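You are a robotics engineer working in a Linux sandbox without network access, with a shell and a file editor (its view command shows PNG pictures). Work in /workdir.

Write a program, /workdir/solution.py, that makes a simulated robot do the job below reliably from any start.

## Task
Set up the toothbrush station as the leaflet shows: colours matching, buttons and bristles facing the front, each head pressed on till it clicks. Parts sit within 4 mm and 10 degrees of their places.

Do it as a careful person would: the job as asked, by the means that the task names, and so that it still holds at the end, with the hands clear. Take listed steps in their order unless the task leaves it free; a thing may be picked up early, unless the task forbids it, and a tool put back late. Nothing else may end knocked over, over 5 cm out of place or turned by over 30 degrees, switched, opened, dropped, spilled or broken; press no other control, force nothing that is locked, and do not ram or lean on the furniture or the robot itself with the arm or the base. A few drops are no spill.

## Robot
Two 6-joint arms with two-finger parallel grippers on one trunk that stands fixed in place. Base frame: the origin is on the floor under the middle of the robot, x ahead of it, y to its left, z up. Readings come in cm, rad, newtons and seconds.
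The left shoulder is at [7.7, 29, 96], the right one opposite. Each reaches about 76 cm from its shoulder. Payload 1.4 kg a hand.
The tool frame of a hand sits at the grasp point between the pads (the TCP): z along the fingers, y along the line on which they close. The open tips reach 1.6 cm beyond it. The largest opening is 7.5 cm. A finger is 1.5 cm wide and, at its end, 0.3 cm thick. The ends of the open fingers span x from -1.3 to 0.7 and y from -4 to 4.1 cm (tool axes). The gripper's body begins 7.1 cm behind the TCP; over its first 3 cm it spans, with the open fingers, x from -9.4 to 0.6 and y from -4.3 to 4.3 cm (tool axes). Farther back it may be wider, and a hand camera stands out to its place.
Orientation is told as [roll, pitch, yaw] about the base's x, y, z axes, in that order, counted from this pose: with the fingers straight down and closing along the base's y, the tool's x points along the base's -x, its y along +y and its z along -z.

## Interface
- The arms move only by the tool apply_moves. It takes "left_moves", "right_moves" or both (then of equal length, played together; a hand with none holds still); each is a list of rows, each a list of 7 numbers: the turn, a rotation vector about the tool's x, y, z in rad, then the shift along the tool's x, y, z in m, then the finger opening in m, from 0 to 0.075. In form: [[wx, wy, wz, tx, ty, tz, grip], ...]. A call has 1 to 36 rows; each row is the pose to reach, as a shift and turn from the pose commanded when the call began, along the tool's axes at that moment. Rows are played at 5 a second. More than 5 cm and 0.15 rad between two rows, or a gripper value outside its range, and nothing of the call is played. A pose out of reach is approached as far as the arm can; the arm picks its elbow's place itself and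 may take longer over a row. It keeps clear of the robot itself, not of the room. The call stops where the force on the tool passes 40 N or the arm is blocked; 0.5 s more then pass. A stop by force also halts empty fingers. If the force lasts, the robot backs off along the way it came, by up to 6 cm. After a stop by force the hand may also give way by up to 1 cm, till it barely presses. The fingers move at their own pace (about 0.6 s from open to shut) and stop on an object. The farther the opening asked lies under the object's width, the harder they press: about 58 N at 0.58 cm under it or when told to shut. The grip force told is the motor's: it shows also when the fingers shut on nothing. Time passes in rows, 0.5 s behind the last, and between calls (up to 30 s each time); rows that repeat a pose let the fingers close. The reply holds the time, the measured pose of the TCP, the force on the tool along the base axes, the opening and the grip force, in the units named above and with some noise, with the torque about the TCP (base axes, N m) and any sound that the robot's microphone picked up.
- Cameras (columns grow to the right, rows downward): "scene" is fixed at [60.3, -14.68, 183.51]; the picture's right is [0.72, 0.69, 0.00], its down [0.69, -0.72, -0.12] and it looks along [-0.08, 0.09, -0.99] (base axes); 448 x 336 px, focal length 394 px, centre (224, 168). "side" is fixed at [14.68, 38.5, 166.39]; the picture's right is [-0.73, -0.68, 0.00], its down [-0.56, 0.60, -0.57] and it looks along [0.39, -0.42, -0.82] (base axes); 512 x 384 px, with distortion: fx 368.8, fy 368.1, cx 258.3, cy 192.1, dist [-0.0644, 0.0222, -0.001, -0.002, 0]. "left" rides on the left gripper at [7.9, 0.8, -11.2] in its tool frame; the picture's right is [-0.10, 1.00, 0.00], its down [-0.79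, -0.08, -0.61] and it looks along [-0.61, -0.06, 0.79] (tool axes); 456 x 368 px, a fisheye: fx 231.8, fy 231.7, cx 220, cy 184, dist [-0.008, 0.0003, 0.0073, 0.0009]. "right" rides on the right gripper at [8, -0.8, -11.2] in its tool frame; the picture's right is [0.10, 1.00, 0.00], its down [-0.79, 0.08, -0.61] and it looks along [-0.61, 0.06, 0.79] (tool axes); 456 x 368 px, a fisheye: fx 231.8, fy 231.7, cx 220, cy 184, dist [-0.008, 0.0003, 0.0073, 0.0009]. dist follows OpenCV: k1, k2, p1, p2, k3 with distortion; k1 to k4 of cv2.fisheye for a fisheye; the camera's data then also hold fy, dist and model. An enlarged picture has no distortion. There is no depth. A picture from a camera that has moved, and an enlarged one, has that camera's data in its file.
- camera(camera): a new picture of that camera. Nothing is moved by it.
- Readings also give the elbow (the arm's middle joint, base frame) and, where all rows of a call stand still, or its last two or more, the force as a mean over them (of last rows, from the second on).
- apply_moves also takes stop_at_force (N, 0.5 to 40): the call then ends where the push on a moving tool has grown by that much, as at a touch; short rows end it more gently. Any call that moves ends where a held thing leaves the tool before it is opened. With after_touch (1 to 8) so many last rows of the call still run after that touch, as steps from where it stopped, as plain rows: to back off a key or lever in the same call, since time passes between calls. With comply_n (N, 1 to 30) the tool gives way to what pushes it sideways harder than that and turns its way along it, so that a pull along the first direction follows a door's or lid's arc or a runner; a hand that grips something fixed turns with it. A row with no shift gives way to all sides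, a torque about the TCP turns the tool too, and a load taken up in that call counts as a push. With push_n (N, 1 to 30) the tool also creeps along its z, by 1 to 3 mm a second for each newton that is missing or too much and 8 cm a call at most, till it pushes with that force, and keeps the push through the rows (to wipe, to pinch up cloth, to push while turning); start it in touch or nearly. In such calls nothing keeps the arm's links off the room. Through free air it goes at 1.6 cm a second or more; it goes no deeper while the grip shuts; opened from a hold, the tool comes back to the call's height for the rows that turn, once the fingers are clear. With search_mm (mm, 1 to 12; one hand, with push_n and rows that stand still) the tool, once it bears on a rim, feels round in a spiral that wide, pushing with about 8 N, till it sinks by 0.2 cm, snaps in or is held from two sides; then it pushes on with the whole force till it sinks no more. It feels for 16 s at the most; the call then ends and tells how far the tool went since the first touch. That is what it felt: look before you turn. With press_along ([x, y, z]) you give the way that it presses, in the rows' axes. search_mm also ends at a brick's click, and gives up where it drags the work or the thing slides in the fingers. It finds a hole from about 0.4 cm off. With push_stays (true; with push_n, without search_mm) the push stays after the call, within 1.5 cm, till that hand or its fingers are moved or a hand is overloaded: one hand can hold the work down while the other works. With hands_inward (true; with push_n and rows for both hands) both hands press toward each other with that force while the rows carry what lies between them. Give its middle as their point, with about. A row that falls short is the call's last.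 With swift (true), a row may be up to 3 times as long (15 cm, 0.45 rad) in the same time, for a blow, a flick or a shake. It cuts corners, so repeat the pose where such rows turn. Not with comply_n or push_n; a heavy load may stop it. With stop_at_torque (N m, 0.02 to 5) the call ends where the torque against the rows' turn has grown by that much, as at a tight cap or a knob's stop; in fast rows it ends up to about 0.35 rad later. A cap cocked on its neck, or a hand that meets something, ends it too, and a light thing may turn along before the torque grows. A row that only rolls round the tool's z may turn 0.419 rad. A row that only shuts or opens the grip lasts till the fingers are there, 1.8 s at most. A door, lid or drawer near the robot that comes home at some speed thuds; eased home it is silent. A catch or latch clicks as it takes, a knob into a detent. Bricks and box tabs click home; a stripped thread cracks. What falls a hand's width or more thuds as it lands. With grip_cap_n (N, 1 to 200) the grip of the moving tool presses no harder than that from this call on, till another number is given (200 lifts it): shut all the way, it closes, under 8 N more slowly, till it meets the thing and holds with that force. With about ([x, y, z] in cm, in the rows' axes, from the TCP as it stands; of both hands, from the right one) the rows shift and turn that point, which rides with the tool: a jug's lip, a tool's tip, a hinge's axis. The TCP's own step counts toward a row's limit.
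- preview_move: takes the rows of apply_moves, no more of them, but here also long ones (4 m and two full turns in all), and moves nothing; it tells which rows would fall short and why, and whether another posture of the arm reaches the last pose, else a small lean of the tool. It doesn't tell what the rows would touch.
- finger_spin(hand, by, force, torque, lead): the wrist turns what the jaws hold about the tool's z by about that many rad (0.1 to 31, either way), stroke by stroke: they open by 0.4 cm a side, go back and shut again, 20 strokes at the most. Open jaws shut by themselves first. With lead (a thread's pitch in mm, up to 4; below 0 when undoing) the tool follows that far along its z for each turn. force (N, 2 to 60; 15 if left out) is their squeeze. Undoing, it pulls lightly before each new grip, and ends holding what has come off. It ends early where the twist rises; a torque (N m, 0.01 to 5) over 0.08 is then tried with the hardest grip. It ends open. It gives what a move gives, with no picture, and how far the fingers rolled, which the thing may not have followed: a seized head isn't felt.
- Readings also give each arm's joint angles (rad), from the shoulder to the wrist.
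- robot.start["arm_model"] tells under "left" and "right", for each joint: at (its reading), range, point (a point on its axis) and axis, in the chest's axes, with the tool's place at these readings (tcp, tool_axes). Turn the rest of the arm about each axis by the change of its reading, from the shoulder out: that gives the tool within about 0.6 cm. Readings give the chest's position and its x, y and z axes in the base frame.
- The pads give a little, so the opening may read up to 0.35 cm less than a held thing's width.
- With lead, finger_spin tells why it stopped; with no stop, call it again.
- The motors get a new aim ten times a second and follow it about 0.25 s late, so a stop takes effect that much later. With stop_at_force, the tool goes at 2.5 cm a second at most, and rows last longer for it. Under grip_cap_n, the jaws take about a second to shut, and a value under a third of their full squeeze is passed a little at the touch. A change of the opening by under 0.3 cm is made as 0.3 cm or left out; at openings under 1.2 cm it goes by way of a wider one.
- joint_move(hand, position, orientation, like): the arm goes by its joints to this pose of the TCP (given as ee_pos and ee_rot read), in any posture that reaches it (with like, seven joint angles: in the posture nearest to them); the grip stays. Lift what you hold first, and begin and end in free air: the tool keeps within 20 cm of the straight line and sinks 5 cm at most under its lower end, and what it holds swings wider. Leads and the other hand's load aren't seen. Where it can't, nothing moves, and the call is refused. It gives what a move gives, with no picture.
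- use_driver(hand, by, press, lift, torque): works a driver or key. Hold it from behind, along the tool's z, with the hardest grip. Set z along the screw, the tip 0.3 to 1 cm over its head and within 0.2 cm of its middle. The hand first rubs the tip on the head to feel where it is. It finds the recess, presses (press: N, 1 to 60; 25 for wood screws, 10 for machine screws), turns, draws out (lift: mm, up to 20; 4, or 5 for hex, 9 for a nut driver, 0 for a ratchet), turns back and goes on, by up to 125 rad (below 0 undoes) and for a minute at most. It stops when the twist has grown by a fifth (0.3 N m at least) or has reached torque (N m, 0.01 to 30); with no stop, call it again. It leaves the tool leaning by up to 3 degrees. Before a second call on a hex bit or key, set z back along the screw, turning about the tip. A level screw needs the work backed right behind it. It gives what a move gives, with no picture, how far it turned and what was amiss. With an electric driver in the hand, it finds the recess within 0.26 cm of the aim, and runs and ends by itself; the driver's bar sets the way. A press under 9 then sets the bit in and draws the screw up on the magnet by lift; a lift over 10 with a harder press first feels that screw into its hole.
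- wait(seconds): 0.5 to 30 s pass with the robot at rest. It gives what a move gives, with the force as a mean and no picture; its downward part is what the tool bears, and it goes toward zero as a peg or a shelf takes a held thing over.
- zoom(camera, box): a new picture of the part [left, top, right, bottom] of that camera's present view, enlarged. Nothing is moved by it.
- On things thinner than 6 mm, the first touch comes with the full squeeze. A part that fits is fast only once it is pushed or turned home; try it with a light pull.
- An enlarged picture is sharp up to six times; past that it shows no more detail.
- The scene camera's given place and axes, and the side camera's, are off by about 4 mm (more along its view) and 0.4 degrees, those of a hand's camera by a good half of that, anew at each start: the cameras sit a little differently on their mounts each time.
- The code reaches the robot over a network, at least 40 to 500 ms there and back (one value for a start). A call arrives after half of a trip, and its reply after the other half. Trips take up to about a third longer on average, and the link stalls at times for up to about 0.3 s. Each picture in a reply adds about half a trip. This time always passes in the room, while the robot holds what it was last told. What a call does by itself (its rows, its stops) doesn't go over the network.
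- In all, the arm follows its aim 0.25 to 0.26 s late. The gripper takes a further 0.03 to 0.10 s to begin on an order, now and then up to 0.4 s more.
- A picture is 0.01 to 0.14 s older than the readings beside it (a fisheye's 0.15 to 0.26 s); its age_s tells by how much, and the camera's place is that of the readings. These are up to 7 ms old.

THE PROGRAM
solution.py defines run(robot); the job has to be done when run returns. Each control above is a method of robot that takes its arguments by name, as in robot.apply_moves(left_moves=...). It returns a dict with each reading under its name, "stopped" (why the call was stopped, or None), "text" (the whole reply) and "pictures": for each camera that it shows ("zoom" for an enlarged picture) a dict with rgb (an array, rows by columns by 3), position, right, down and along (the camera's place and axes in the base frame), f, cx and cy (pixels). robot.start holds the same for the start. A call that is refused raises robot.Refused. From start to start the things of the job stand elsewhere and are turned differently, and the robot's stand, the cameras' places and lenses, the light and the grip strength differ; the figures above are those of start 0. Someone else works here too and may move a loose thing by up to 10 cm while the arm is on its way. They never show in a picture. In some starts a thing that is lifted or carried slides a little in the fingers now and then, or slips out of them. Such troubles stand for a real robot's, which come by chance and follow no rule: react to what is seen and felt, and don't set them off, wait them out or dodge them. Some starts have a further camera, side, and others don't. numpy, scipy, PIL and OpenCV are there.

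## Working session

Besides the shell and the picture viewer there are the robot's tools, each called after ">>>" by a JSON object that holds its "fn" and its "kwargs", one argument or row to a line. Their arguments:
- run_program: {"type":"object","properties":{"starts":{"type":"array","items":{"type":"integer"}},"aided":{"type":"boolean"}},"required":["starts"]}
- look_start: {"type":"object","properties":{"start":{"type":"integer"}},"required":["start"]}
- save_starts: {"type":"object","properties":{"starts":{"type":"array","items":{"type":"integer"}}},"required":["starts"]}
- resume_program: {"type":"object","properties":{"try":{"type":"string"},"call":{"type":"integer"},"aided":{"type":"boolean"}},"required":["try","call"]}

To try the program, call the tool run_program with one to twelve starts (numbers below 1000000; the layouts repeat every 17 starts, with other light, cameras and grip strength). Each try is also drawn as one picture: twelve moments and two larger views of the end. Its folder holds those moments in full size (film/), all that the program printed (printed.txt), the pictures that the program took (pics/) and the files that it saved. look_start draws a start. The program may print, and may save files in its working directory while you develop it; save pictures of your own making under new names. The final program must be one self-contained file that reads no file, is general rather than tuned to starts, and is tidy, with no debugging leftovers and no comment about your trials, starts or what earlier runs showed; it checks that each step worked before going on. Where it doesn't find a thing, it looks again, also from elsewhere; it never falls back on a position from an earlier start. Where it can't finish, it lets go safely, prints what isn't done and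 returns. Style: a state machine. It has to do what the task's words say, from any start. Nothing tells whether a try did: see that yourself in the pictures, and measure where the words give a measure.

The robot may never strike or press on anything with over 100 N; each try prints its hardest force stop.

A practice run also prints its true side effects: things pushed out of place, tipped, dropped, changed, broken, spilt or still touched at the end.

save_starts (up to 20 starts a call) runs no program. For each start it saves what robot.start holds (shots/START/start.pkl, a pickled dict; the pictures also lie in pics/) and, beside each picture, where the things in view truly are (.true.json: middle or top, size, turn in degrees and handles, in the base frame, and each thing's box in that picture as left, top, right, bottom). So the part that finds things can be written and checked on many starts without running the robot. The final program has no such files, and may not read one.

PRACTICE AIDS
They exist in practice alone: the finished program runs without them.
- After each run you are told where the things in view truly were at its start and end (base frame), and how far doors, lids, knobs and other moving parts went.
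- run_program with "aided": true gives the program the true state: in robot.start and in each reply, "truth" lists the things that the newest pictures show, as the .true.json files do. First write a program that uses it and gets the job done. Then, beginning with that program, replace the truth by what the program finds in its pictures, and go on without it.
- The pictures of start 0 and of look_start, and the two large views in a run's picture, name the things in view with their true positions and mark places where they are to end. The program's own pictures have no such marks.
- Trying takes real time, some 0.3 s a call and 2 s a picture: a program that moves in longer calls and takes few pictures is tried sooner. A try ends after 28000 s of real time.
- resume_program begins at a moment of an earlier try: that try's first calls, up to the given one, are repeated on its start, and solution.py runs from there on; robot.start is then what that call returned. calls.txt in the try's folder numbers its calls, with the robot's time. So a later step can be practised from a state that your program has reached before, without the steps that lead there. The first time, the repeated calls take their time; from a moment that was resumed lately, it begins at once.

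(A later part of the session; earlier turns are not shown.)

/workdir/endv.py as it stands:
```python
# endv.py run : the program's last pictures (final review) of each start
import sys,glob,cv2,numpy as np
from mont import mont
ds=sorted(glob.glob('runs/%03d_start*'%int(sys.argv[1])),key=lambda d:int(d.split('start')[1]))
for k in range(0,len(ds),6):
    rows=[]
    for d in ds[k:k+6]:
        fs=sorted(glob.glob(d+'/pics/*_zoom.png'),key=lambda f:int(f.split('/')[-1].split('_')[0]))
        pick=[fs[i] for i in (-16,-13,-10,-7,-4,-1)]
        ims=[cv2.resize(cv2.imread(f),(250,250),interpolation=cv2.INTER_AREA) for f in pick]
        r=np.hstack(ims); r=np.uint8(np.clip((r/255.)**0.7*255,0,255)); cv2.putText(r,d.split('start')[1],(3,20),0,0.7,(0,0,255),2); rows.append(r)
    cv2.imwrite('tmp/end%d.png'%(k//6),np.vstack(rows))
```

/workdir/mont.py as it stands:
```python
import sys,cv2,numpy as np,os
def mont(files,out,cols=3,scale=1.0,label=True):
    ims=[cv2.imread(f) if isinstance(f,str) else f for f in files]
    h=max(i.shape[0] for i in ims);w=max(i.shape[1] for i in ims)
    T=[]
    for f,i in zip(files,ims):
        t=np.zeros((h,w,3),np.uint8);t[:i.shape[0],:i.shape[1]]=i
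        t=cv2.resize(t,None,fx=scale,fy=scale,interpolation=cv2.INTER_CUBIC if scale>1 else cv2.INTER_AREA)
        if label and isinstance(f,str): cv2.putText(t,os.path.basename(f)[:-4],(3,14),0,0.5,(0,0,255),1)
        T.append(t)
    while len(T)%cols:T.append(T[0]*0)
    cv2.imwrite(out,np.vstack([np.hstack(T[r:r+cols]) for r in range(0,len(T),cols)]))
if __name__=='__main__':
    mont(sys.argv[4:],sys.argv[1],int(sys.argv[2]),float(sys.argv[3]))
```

>>> {"fn": "run_program", "kwargs": {
  "starts": [167,168,169,170,171,172,173,174,175,176,177,178]
}}

```text
start 167: the program ran to its end; ended at 1105 s after 670 calls; force stops 0; side effects: none; picture: runs/046_start167/film.png
truly, at the start (base frame, cm): toothbrush handle middle [48.0, 31.4, 77.0], turned -90.0 degrees; name ring middle [42.0, -14.5, 76.5], turned -90.0 degrees; toothbrush handle middle [48.0, 25.2, 77.0], turned -90.0 degrees; name ring middle [54.0, -14.5, 76.5], turned -90.0 degrees; toothbrush handle middle [48.0, 37.6, 77.0], turned -90.0 degrees; name ring middle [48.0, -14.5, 76.5], turned -90.0 degrees; sand timer middle [55.5, -30.6, 79.5], turned 45.0 degrees; rinsing beaker middle [46.8, -31.1, 79.6], turned -179.0 degrees; brush head middle [53.8, -21.0, 78.9], turned -80.0 degrees; brush head middle [47.8, -21.0, 78.9], turned -98.0 degrees; brush head middle [41.8, -21.0, 78.9], turned -86.0 degrees; toothbrush station middle [47.0, 4.0, 76.7], turned -90.0 degrees; toothbrush board middle [48.0, 4.0, 75.4], turned -90.0 degrees
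truly, at the end (base frame, cm): toothbrush handle middle [47.7, 14.5, 84.3], turned -85.0 degrees; name ring middle [47.7, 14.5, 90.1], turned -50.0 degrees; toothbrush handle middle [47.7, 9.3, 84.3], turned -90.0 degrees; name ring middle [47.7, 9.3, 90.1], turned 22.0 degrees; toothbrush handle middle [47.6, 4.0, 84.3], turned -91.0 degrees; name ring middle [47.6, 4.1, 90.1], turned -35.0 degrees; sand timer middle [47.6, -0.4, 80.5], turned 175.0 degrees; rinsing beaker middle [47.5, -6.0, 80.6], turned -58.0 degrees; brush head middle [47.4, 4.0, 94.2], turned -93.0 degrees; brush head middle [47.5, 9.3, 94.2], turned -90.0 degrees; brush head middle [47.5, 14.5, 94.2], turned -87.0 degrees; bathroom door middle [0.0, 71.9, 99.9], turned to 0.0 degrees (shut 0.0, open 100.0)
truly, parts that move: bathroom door turns from 0 (shut) to 100 (open) degrees: 0 at the start, 0 to 0 on the way, 0 at the end
The station is set up.

start 168: the program ran to its end; ended at 1421 s after 766 calls; force stops 0; side effects: none; picture: runs/046_start168/film.png
truly, at the start (base frame, cm): toothbrush handle middle [53.0, 26.4, 77.0], turned -90.0 degrees; name ring middle [47.0, -19.5, 76.5], turned -90.0 degrees; toothbrush handle middle [53.0, 20.2, 77.0], turned -90.0 degrees; name ring middle [59.0, -19.5, 76.5], turned -90.0 degrees; toothbrush handle middle [53.0, 32.6, 77.0], turned -90.0 degrees; name ring middle [53.0, -19.5, 76.5], turned -90.0 degrees; sand timer middle [49.2, -30.7, 79.5], turned -98.0 degrees; rinsing beaker middle [40.1, -34.1, 78.4], turned 12.0 degrees; brush head middle [58.8, -26.0, 78.9], turned -80.0 degrees; brush head middle [52.8, -26.0, 78.9], turned -98.0 degrees; brush head middle [46.8, -26.0, 78.9], turned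 -86.0 degrees; toothbrush station middle [52.0, -1.0, 76.7], turned -90.0 degrees; toothbrush board middle [53.0, -1.0, 75.4], turned -90.0 degrees
truly, at the end (base frame, cm): toothbrush handle middle [52.7, 9.5, 84.3], turned -90.0 degrees; name ring middle [52.7, 9.5, 90.1], turned -58.0 degrees; toothbrush handle middle [52.6, 4.4, 84.3], turned -89.0 degrees; name ring middle [52.6, 4.4, 90.1], turned -28.0 degrees; toothbrush handle middle [52.6, -0.9, 84.3], turned -90.0 degrees; name ring middle [52.6, -0.9, 90.1], turned -33.0 degrees; sand timer middle [52.5, -5.5, 80.5], turned -14.0 degrees; rinsing beaker middle [52.6, -10.9, 80.6], turned 156.0 degrees; brush head middle [52.4, -0.9, 94.2], turned -90.0 degrees; brush head middle [52.4, 4.4, 94.2], turned -91.0 degrees; brush head middle [52.4, 9.5, 94.2], turned -89.0 degrees; bathroom door middle [5.0, 66.9, 99.9], turned to 0.0 degrees (shut 0.0, open 100.0)
truly, parts that move: bathroom door turns from 0 (shut) to 100 (open) degrees: 0 at the start, 0 to 0 on the way, 0 at the end
The station is set up.

start 169: the program ran to its end; ended at 1039 s after 719 calls; force stops 0; side effects: none; picture: runs/046_start169/film.png
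truly, at the start (base frame, cm): toothbrush handle middle [48.0, 26.4, 77.0], turned -90.0 degrees; name ring middle [42.0, -19.5, 76.5], turned -90.0 degrees; toothbrush handle middle [48.0, 20.2, 77.0], turned -90.0 degrees; name ring middle [54.0, -19.5, 76.5], turned -90.0 degrees; toothbrush handle middle [48.0, 32.6, 77.0], turned -90.0 degrees; name ring middle [48.0, -19.5, 76.5], turned -90.0 degrees; sand timer middle [56.4, -30.2, 79.5], turned 16.0 degrees; rinsing beaker middle [34.9, -30.0, 78.4], turned 74.0 degrees; brush head middle [53.8, -26.0, 78.9], turned -80.0 degrees; brush head middle [47.8, -26.0, 78.9], turned -98.0 degrees; brush head middle [41.8, -26.0, 78.9], turned -86.0 degrees; toothbrush station middle [47.0, -1.0, 76.7], turned -90.0 degrees; toothbrush board middle [48.0, -1.0, 75.4], turned -90.0 degrees
truly, at the end (base frame, cm): toothbrush handle middle [47.6, 9.5, 84.3], turned -91.0 degrees; name ring middle [47.6, 9.5, 90.1], turned -67.0 degrees; toothbrush handle middle [47.7, 4.3, 84.3], turned -91.0 degrees; name ring middle [47.7, 4.3, 90.1], turned 8.0 degrees; toothbrush handle middle [47.6, -0.9, 84.3], turned -90.0 degrees; name ring middle [47.6, -0.9, 90.1], turned -54.0 degrees; sand timer middle [47.6, -5.4, 80.5], turned 105.0 degrees; rinsing beaker middle [47.7, -11.0, 80.6], turned 146.0 degrees; brush head middle [47.4, -0.9, 94.2], turned -92.0 degrees; brush head middle [47.5, 4.3, 94.2], turned -91.0 degrees; brush head middle [47.4, 9.5, 94.2], turned -88.0 degrees; bathroom door middle [0.0, 66.9, 99.9], turned to 0.0 degrees (shut 0.0, open 100.0)
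truly, parts that move: bathroom door turns from 0 (shut) to 100 (open) degrees: 0 at the start, 0 to 0 on the way, 0 at the end
The station is set up.

start 170: the program ran to its end; ended at 1518 s after 828 calls; force stops 0; side effects: none; picture: runs/046_start170/film.png
truly, at the start (base frame, cm): toothbrush handle middle [53.0, 26.4, 77.0], turned -90.0 degrees; name ring middle [47.0, -19.5, 76.5], turned -90.0 degrees; toothbrush handle middle [53.0, 20.2, 77.0], turned -90.0 degrees; name ring middle [59.0, -19.5, 76.5], turned -90.0 degrees; toothbrush handle middle [53.0, 32.6, 77.0], turned -90.0 degrees; name ring middle [53.0, -19.5, 76.5], turned -90.0 degrees; sand timer middle [64.8, -32.9, 78.3], turned -176.0 degrees; rinsing beaker middle [49.3, -31.9, 79.6], turned -19.0 degrees; brush head middle [58.8, -26.0, 78.9], turned -80.0 degrees; brush head middle [52.8, -26.0, 78.9], turned -98.0 degrees; brush head middle [46.8, -26.0, 78.9], turned -86.0 degrees; toothbrush station middle [52.0, -1.0, 76.7], turned -90.0 degrees; toothbrush board middle [53.0, -1.0, 75.4], turned -90.0 degrees
truly, at the end (base frame, cm): toothbrush handle middle [52.6, 9.4, 84.3], turned -91.0 degrees; name ring middle [52.6, 9.4, 90.1], turned -155.0 degrees; toothbrush handle middle [52.6, 4.2, 84.3], turned -90.0 degrees; name ring middle [52.6, 4.2, 90.1], turned -78.0 degrees; toothbrush handle middle [52.6, -1.0, 84.3], turned -93.0 degrees; name ring middle [52.6, -1.0, 90.1], turned 29.0 degrees; sand timer middle [52.6, -5.5, 80.5], turned -34.0 degrees; rinsing beaker middle [52.5, -11.0, 80.6], turned 104.0 degrees; brush head middle [52.4, 4.2, 94.2], turned -92.0 degrees; brush head middle [52.4, -1.0, 94.2], turned -87.0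 degrees; brush head middle [52.4, 9.4, 94.2], turned -93.0 degrees; bathroom door middle [5.0, 66.9, 99.9], turned to 0.0 degrees (shut 0.0, open 100.0)
truly, parts that move: bathroom door turns from 0 (shut) to 100 (open) degrees: 0 at the start, 0 to 0 on the way, 0 at the end
Setback: stopped in row 7 (left hand): the held thing left the tool; the commanded pose is now the measured one
The station is set up.

start 171: the program ran to its end; ended at 1023 s after 645 calls; force stops 0; side effects: none; picture: runs/046_start171/film.png
truly, at the start (base frame, cm): toothbrush handle middle [48.0, 36.4, 77.0], turned -90.0 degrees; name ring middle [42.0, -9.5, 76.5], turned -90.0 degrees; toothbrush handle middle [48.0, 30.2, 77.0], turned -90.0 degrees; name ring middle [54.0, -9.5, 76.5], turned -90.0 degrees; toothbrush handle middle [48.0, 42.6, 77.0], turned -90.0 degrees; name ring middle [48.0, -9.5, 76.5], turned -90.0 degrees; sand timer middle [35.4, -26.5, 78.3], turned 125.0 degrees; rinsing beaker middle [65.9, -30.4, 76.7], turned 87.0 degrees; brush head middle [53.8, -16.0, 78.9], turned -80.0 degrees; brush head middle [47.8, -16.0, 78.9], turned -98.0 degrees; brush head middle [41.8, -16.0, 78.9], turned -86.0 degrees; toothbrush station middle [47.0, 9.0, 76.7], turned -90.0 degrees; toothbrush board middle [48.0, 9.0, 75.4], turned -90.0 degrees
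truly, at the end (base frame, cm): toothbrush handle middle [47.7, 19.4, 84.3], turned -91.0 degrees; name ring middle [47.6, 19.4, 90.1], turned -133.0 degrees; toothbrush handle middle [47.6, 14.3, 84.3], turned -90.0 degrees; name ring middle [47.6, 14.3, 90.1], turned -111.0 degrees; toothbrush handle middle [47.6, 9.1, 84.3], turned -92.0 degrees; name ring middle [47.6, 9.1, 90.1], turned -39.0 degrees; sand timer middle [47.6, 4.6, 80.5], turned -113.0 degrees; rinsing beaker middle [47.7, -1.0, 80.6], turned 134.0 degrees; brush head middle [47.4, 19.4, 94.2], turned -91.0 degrees; brush head middle [47.4, 9.1, 94.2], turned -84.0 degrees; brush head middle [47.4, 14.3, 94.2], turned -92.0 degrees
The station is set up.

start 172: the program ran to its end; ended at 1764 s after 994 calls; force stops 0; side effects: none; picture: runs/046_start172/film.png
truly, at the start (base frame, cm): toothbrush handle middle [48.0, 36.4, 77.0], turned -90.0 degrees; name ring middle [42.0, -9.5, 76.5], turned -90.0 degrees; toothbrush handle middle [48.0, 30.2, 77.0], turned -90.0 degrees; name ring middle [54.0, -9.5, 76.5], turned -90.0 degrees; toothbrush handle middle [48.0, 42.6, 77.0], turned -90.0 degrees; name ring middle [48.0, -9.5, 76.5], turned -90.0 degrees; sand timer middle [62.6, -9.9, 75.1], turned 91.0 degrees; rinsing beaker middle [46.9, -24.1, 79.6], turned 69.0 degrees; brush head middle [53.8, -16.0, 78.9], turned -80.0 degrees; brush head middle [47.8, -16.0, 78.9], turned -98.0 degrees; brush head middle [41.8, -16.0, 78.9], turned -86.0 degrees; toothbrush station middle [47.0, 9.0, 76.7], turned -90.0 degrees; toothbrush board middle [48.0, 9.0, 75.4], turned -90.0 degrees
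truly, at the end (base frame, cm): toothbrush handle middle [47.6, 19.5, 84.3], turned -90.0 degrees; name ring middle [47.7, 19.4, 90.1], turned -86.0 degrees; toothbrush handle middle [47.7, 14.3, 84.3], turned -88.0 degrees; name ring middle [47.7, 14.3, 90.1], turned -66.0 degrees; toothbrush handle middle [47.7, 9.0, 84.3], turned -89.0 degrees; name ring middle [47.7, 9.1, 90.1], turned -137.0 degrees; sand timer middle [47.6, 4.6, 80.5], turned -72.0 degrees; rinsing beaker middle [47.6, -1.0, 80.6], turned 177.0 degrees; brush head middle [47.5, 14.3, 94.2], turned -91.0 degrees; brush head middle [47.5, 9.0, 94.2], turned -89.0 degrees; brush head middle [47.4, 19.5, 94.2], turned -90.0 degrees; bathroom door middle [0.0, 76.9, 99.9], turned to 0.0 degrees (shut 0.0, open 100.0)
truly, parts that move: bathroom door turns from 0 (shut) to 100 (open) degrees: 0 at the start, 0 to 0 on the way, 0 at the end
Setback: stopped in row 7 (left hand): the held thing left the tool; the commanded pose is now the measured one
Setback: the timer is not where it was
The station is set up.

start 173: the program ran to its end; ended at 1213 s after 643 calls; force stops 0; side effects: none; picture: runs/046_start173/film.png
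truly, at the start (base frame, cm): toothbrush handle middle [43.0, 41.4, 77.0], turned -90.0 degrees; name ring middle [37.0, -4.5, 76.5], turned -90.0 degrees; toothbrush handle middle [43.0, 35.2, 77.0], turned -90.0 degrees; name ring middle [49.0, -4.5, 76.5], turned -90.0 degrees; toothbrush handle middle [43.0, 47.6, 77.0], turned -90.0 degrees; name ring middle [43.0, -4.5, 76.5], turned -90.0 degrees; sand timer middle [45.8, -17.1, 79.5], turned 89.0 degrees; rinsing beaker middle [29.4, -19.1, 78.4], turned -91.0 degrees; brush head middle [48.8, -11.0, 78.9], turned -80.0 degrees; brush head middle [42.8, -11.0, 78.9], turned -98.0 degrees; brush head middle [36.8, -11.0, 78.9], turned -86.0 degrees; toothbrush station middle [42.0, 14.0, 76.7], turned -90.0 degrees; toothbrush board middle [43.0, 14.0, 75.4], turned -90.0 degrees
truly, at the end (base frame, cm): toothbrush handle middle [42.6, 24.5, 84.3], turned -90.0 degrees; name ring middle [42.6, 24.5, 90.1], turned -133.0 degrees; toothbrush handle middle [42.7, 19.3, 84.3], turned -89.0 degrees; name ring middle [42.6, 19.3, 90.1], turned -151.0 degrees; toothbrush handle middle [42.7, 14.1, 84.3], turned -90.0 degrees; name ring middle [42.6, 14.1, 90.1], turned -165.0 degrees; sand timer middle [42.6, 9.5, 80.5], turned -149.0 degrees; rinsing beaker middle [42.6, 4.0, 80.6], turned -96.0 degrees; brush head middle [42.4, 14.1, 94.2], turned -91.0 degrees; brush head middle [42.4, 24.5, 94.2], turned -88.0 degrees; brush head middle [42.5, 19.3, 94.2], turned -88.0 degrees; toothbrush station middle [42.0, 14.0, 76.7], turned -90.0 degrees; toothbrush board middle [43.0, 14.0, 75.4], turned -90.0 degrees
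The station is set up.

start 174: the program ran to its end; ended at 1462 s after 796 calls; force stops 0; side effects: none; picture: runs/046_start174/film.png
truly, at the start (base frame, cm): toothbrush handle middle [53.0, 26.4, 77.0], turned -90.0 degrees; name ring middle [47.0, -19.5, 76.5], turned -90.0 degrees; toothbrush handle middle [53.0, 20.2, 77.0], turned -90.0 degrees; name ring middle [59.0, -19.5, 76.5], turned -90.0 degrees; toothbrush handle middle [53.0, 32.6, 77.0], turned -90.0 degrees; name ring middle [53.0, -19.5, 76.5], turned -90.0 degrees; sand timer middle [68.0, -27.9, 75.1], turned 89.0 degrees; rinsing beaker middle [38.8, -26.3, 78.4], turned 46.0 degrees; brush head middle [58.8, -26.0, 78.9], turned -80.0 degrees; brush head middle [52.8, -26.0, 78.9], turned -98.0 degrees; brush head middle [46.8, -26.0, 78.9], turned -86.0 degrees; bathroom door middle [5.0, 66.9, 99.9], turned to 0.0 degrees (shut 0.0, open 100.0)
truly, at the end (base frame, cm): toothbrush handle middle [52.6, 9.4, 84.3], turned -91.0 degrees; name ring middle [52.6, 9.4, 90.1], turned -42.0 degrees; toothbrush handle middle [52.6, 4.2, 84.3], turned -89.0 degrees; name ring middle [52.6, 4.2, 90.1], turned -37.0 degrees; toothbrush handle middle [52.6, -0.9, 84.3], turned -91.0 degrees; name ring middle [52.7, -0.8, 90.1], turned -16.0 degrees; sand timer middle [52.5, -5.5, 80.5], turned 70.0 degrees; rinsing beaker middle [52.7, -11.0, 80.6], turned 171.0 degrees; brush head middle [52.4, -0.9, 94.2], turned -91.0 degrees; brush head middle [52.4, 4.2, 94.2], turned -89.0 degrees; brush head middle [52.4, 9.4, 94.2], turned -87.0 degrees; bathroom door middle [5.0, 66.9, 99.9], turned to 0.0 degrees (shut 0.0, open 100.0)
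truly, parts that move: bathroom door turns from 0 (shut) to 100 (open) degrees: 0 at the start, 0 to 0 on the way, 0 at the end
The station is set up.

start 175: the program ran to its end; ended at 1339 s after 847 calls; force stops 0; side effects: none; picture: runs/046_start175/film.png
truly, at the start (base frame, cm): toothbrush handle middle [43.0, 36.4, 77.0], turned -90.0 degrees; name ring middle [37.0, -9.5, 76.5], turned -90.0 degrees; toothbrush handle middle [43.0, 30.2, 77.0], turned -90.0 degrees; name ring middle [49.0, -9.5, 76.5], turned -90.0 degrees; toothbrush handle middle [43.0, 42.6, 77.0], turned -90.0 degrees; name ring middle [43.0, -9.5, 76.5], turned -90.0 degrees; sand timer middle [29.3, -24.0, 78.3], turned 11.0 degrees; rinsing beaker middle [36.8, -23.9, 79.6], turned 150.0 degrees; brush head middle [48.8, -16.0, 78.9], turned -80.0 degrees; brush head middle [42.8, -16.0, 78.9], turned -98.0 degrees; brush head middle [36.8, -16.0, 78.9], turned -86.0 degrees; toothbrush station middle [42.0, 9.0, 76.7], turned -90.0 degrees; toothbrush board middle [43.0, 9.0, 75.4], turned -90.0 degrees; toothbrush leaflet middle [69.9, 21.3, 87.3], turned -80.0 degrees
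truly, at the end (base frame, cm): toothbrush handle middle [42.6, 19.5, 84.3], turned -90.0 degrees; name ring middle [42.6, 19.5, 90.1], turned -119.0 degrees; toothbrush handle middle [42.6, 14.3, 84.3], turned -90.0 degrees; name ring middle [42.6, 14.3, 90.1], turned -151.0 degrees; toothbrush handle middle [42.7, 9.1, 84.3], turned -90.0 degrees; name ring middle [42.7, 9.0, 90.1], turned -151.0 degrees; sand timer middle [42.6, 4.5, 80.5], turned 30.0 degrees; rinsing beaker middle [42.5, -1.0, 80.6], turned -148.0 degrees; brush head middle [42.5, 9.1, 94.2], turned -91.0 degrees; brush head middle [42.4, 14.3, 94.2], turned -86.0 degrees; brush head middle [42.4, 19.5, 94.2], turned -89.0 degrees; toothbrush station middle [42.0, 9.0, 76.7], turned -90.0 degrees
Setback: stopped in row 6 (left hand): the held thing left the tool; the commanded pose is now the measured one
The station is set up.

start 176: the program ran to its end; ended at 1362 s after 775 calls; force stops 0; side effects: none; picture: runs/046_start176/film.png
truly, at the start (base frame, cm): toothbrush handle middle [43.0, 36.4, 77.0], turned -90.0 degrees; name ring middle [37.0, -9.5, 76.5], turned -90.0 degrees; toothbrush handle middle [43.0, 30.2, 77.0], turned -90.0 degrees; name ring middle [49.0, -9.5, 76.5], turned -90.0 degrees; toothbrush handle middle [43.0, 42.6, 77.0], turned -90.0 degrees; name ring middle [43.0, -9.5, 76.5], turned -90.0 degrees; sand timer middle [41.5, -24.4, 79.5], turned -146.0 degrees; rinsing beaker middle [59.9, -13.0, 78.4], turned -173.0 degrees; brush head middle [48.8, -16.0, 78.9], turned -80.0 degrees; brush head middle [42.8, -16.0, 78.9], turned -98.0 degrees; brush head middle [36.8, -16.0, 78.9], turned -86.0 degrees; toothbrush station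 middle [42.0, 9.0, 76.7], turned -90.0 degrees; toothbrush board middle [43.0, 9.0, 75.4], turned -90.0 degrees
truly, at the end (base frame, cm): toothbrush handle middle [42.7, 19.5, 84.3], turned -90.0 degrees; name ring middle [42.7, 19.5, 90.1], turned -81.0 degrees; toothbrush handle middle [42.7, 14.2, 84.3], turned -91.0 degrees; name ring middle [42.7, 14.2, 90.1], turned -156.0 degrees; toothbrush handle middle [42.7, 9.0, 84.3], turned -90.0 degrees; name ring middle [42.7, 9.1, 90.1], turned -62.0 degrees; sand timer middle [42.7, 4.6, 80.5], turned 14.0 degrees; rinsing beaker middle [42.6, -1.0, 80.6], turned -125.0 degrees; brush head middle [42.4, 9.0, 94.2], turned -89.0 degrees; brush head middle [42.5, 19.5, 94.2], turned -91.0 degrees; brush head middle [42.5, 14.2, 94.2], turned -91.0 degrees
The station is set up.

start 177: the program ran to its end; ended at 1199 s after 713 calls; force stops 0; side effects: none; picture: runs/046_start177/film.png
truly, at the start (base frame, cm): toothbrush handle middle [48.0, 26.4, 77.0], turned -90.0 degrees; name ring middle [42.0, -19.5, 76.5], turned -90.0 degrees; toothbrush handle middle [48.0, 20.2, 77.0], turned -90.0 degrees; name ring middle [54.0, -19.5, 76.5], turned -90.0 degrees; toothbrush handle middle [48.0, 32.6, 77.0], turned -90.0 degrees; name ring middle [48.0, -19.5, 76.5], turned -90.0 degrees; sand timer middle [34.2, -31.4, 78.3], turned -40.0 degrees; rinsing beaker middle [66.8, -29.3, 76.7], turned -84.0 degrees; brush head middle [53.8, -26.0, 78.9], turned -80.0 degrees; brush head middle [47.8, -26.0, 78.9], turned -98.0 degrees; brush head middle [41.8, -26.0, 78.9], turned -86.0 degrees; toothbrush station middle [47.0, -1.0, 76.7], turned -90.0 degrees; toothbrush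 board middle [48.0, -1.0, 75.4], turned -90.0 degrees
truly, at the end (base frame, cm): toothbrush handle middle [47.7, 9.5, 84.3], turned -91.0 degrees; name ring middle [47.7, 9.5, 90.1], turned -123.0 degrees; toothbrush handle middle [47.6, 4.2, 84.3], turned -90.0 degrees; name ring middle [47.6, 4.2, 90.1], turned 14.0 degrees; toothbrush handle middle [47.7, -0.9, 84.3], turned -89.0 degrees; name ring middle [47.7, -0.9, 90.1], turned -58.0 degrees; sand timer middle [47.7, -5.5, 80.5], turned -6.0 degrees; rinsing beaker middle [47.7, -11.0, 80.6], turned 11.0 degrees; brush head middle [47.4, -0.9, 94.2], turned -90.0 degrees; brush head middle [47.4, 4.2, 94.2], turned -91.0 degrees; brush head middle [47.5, 9.5, 94.2], turned -87.0 degrees; bathroom door middle [0.0, 66.9, 99.9], turned to 0.0 degrees (shut 0.0, open 100.0)
truly, parts that move: bathroom door turns from 0 (shut) to 100 (open) degrees: 0 at the start, 0 to 0 on the way, 0 at the end
The station is set up.

start 178: the program ran to its end; ended at 1294 s after 744 calls; force stops 0; side effects: none; picture: runs/046_start178/film.png
truly, at the start (base frame, cm): toothbrush handle middle [58.0, 26.4, 77.0], turned -90.0 degrees; name ring middle [52.0, -19.5, 76.5], turned -90.0 degrees; toothbrush handle middle [58.0, 20.2, 77.0], turned -90.0 degrees; name ring middle [64.0, -19.5, 76.5], turned -90.0 degrees; toothbrush handle middle [58.0, 32.6, 77.0], turned -90.0 degrees; name ring middle [58.0, -19.5, 76.5], turned -90.0 degrees; sand timer middle [44.5, -29.0, 78.3], turned 19.0 degrees; rinsing beaker middle [65.6, -34.2, 79.6], turned 5.0 degrees; brush head middle [63.8, -26.0, 78.9], turned -80.0 degrees; brush head middle [57.8, -26.0, 78.9], turned -98.0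 degrees; brush head middle [51.8, -26.0, 78.9], turned -86.0 degrees; toothbrush station middle [57.0, -1.0, 76.7], turned -90.0 degrees; toothbrush board middle [58.0, -1.0, 75.4], turned -90.0 degrees
truly, at the end (base frame, cm): toothbrush handle middle [57.7, 9.4, 84.3], turned -90.0 degrees; name ring middle [57.7, 9.5, 90.1], turned -60.0 degrees; toothbrush handle middle [57.7, 4.3, 84.3], turned -89.0 degrees; name ring middle [57.6, 4.3, 90.1], turned -61.0 degrees; toothbrush handle middle [57.6, -0.9, 84.3], turned -91.0 degrees; name ring middle [57.7, -0.9, 90.1], turned -98.0 degrees; sand timer middle [57.7, -5.5, 80.5], turned 101.0 degrees; rinsing beaker middle [57.7, -11.0, 80.6], turned 136.0 degrees; brush head middle [57.4, -1.0, 94.2], turned -86.0 degrees; brush head middle [57.5, 4.3, 94.2], turned -91.0 degrees; brush head middle [57.5, 9.4, 94.2], turned -89.0 degrees; bathroom door middle [10.0, 66.9, 99.9], turned to 0.0 degrees (shut 0.0, open 100.0)
truly, parts that move: bathroom door turns from 0 (shut) to 100 (open) degrees: 0 at the start, 0 to 0 on the way, 0 at the end
The station is set up.
```

```bash
cd /workdir && python3 endv.py 46
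```

```text
(no output)
```

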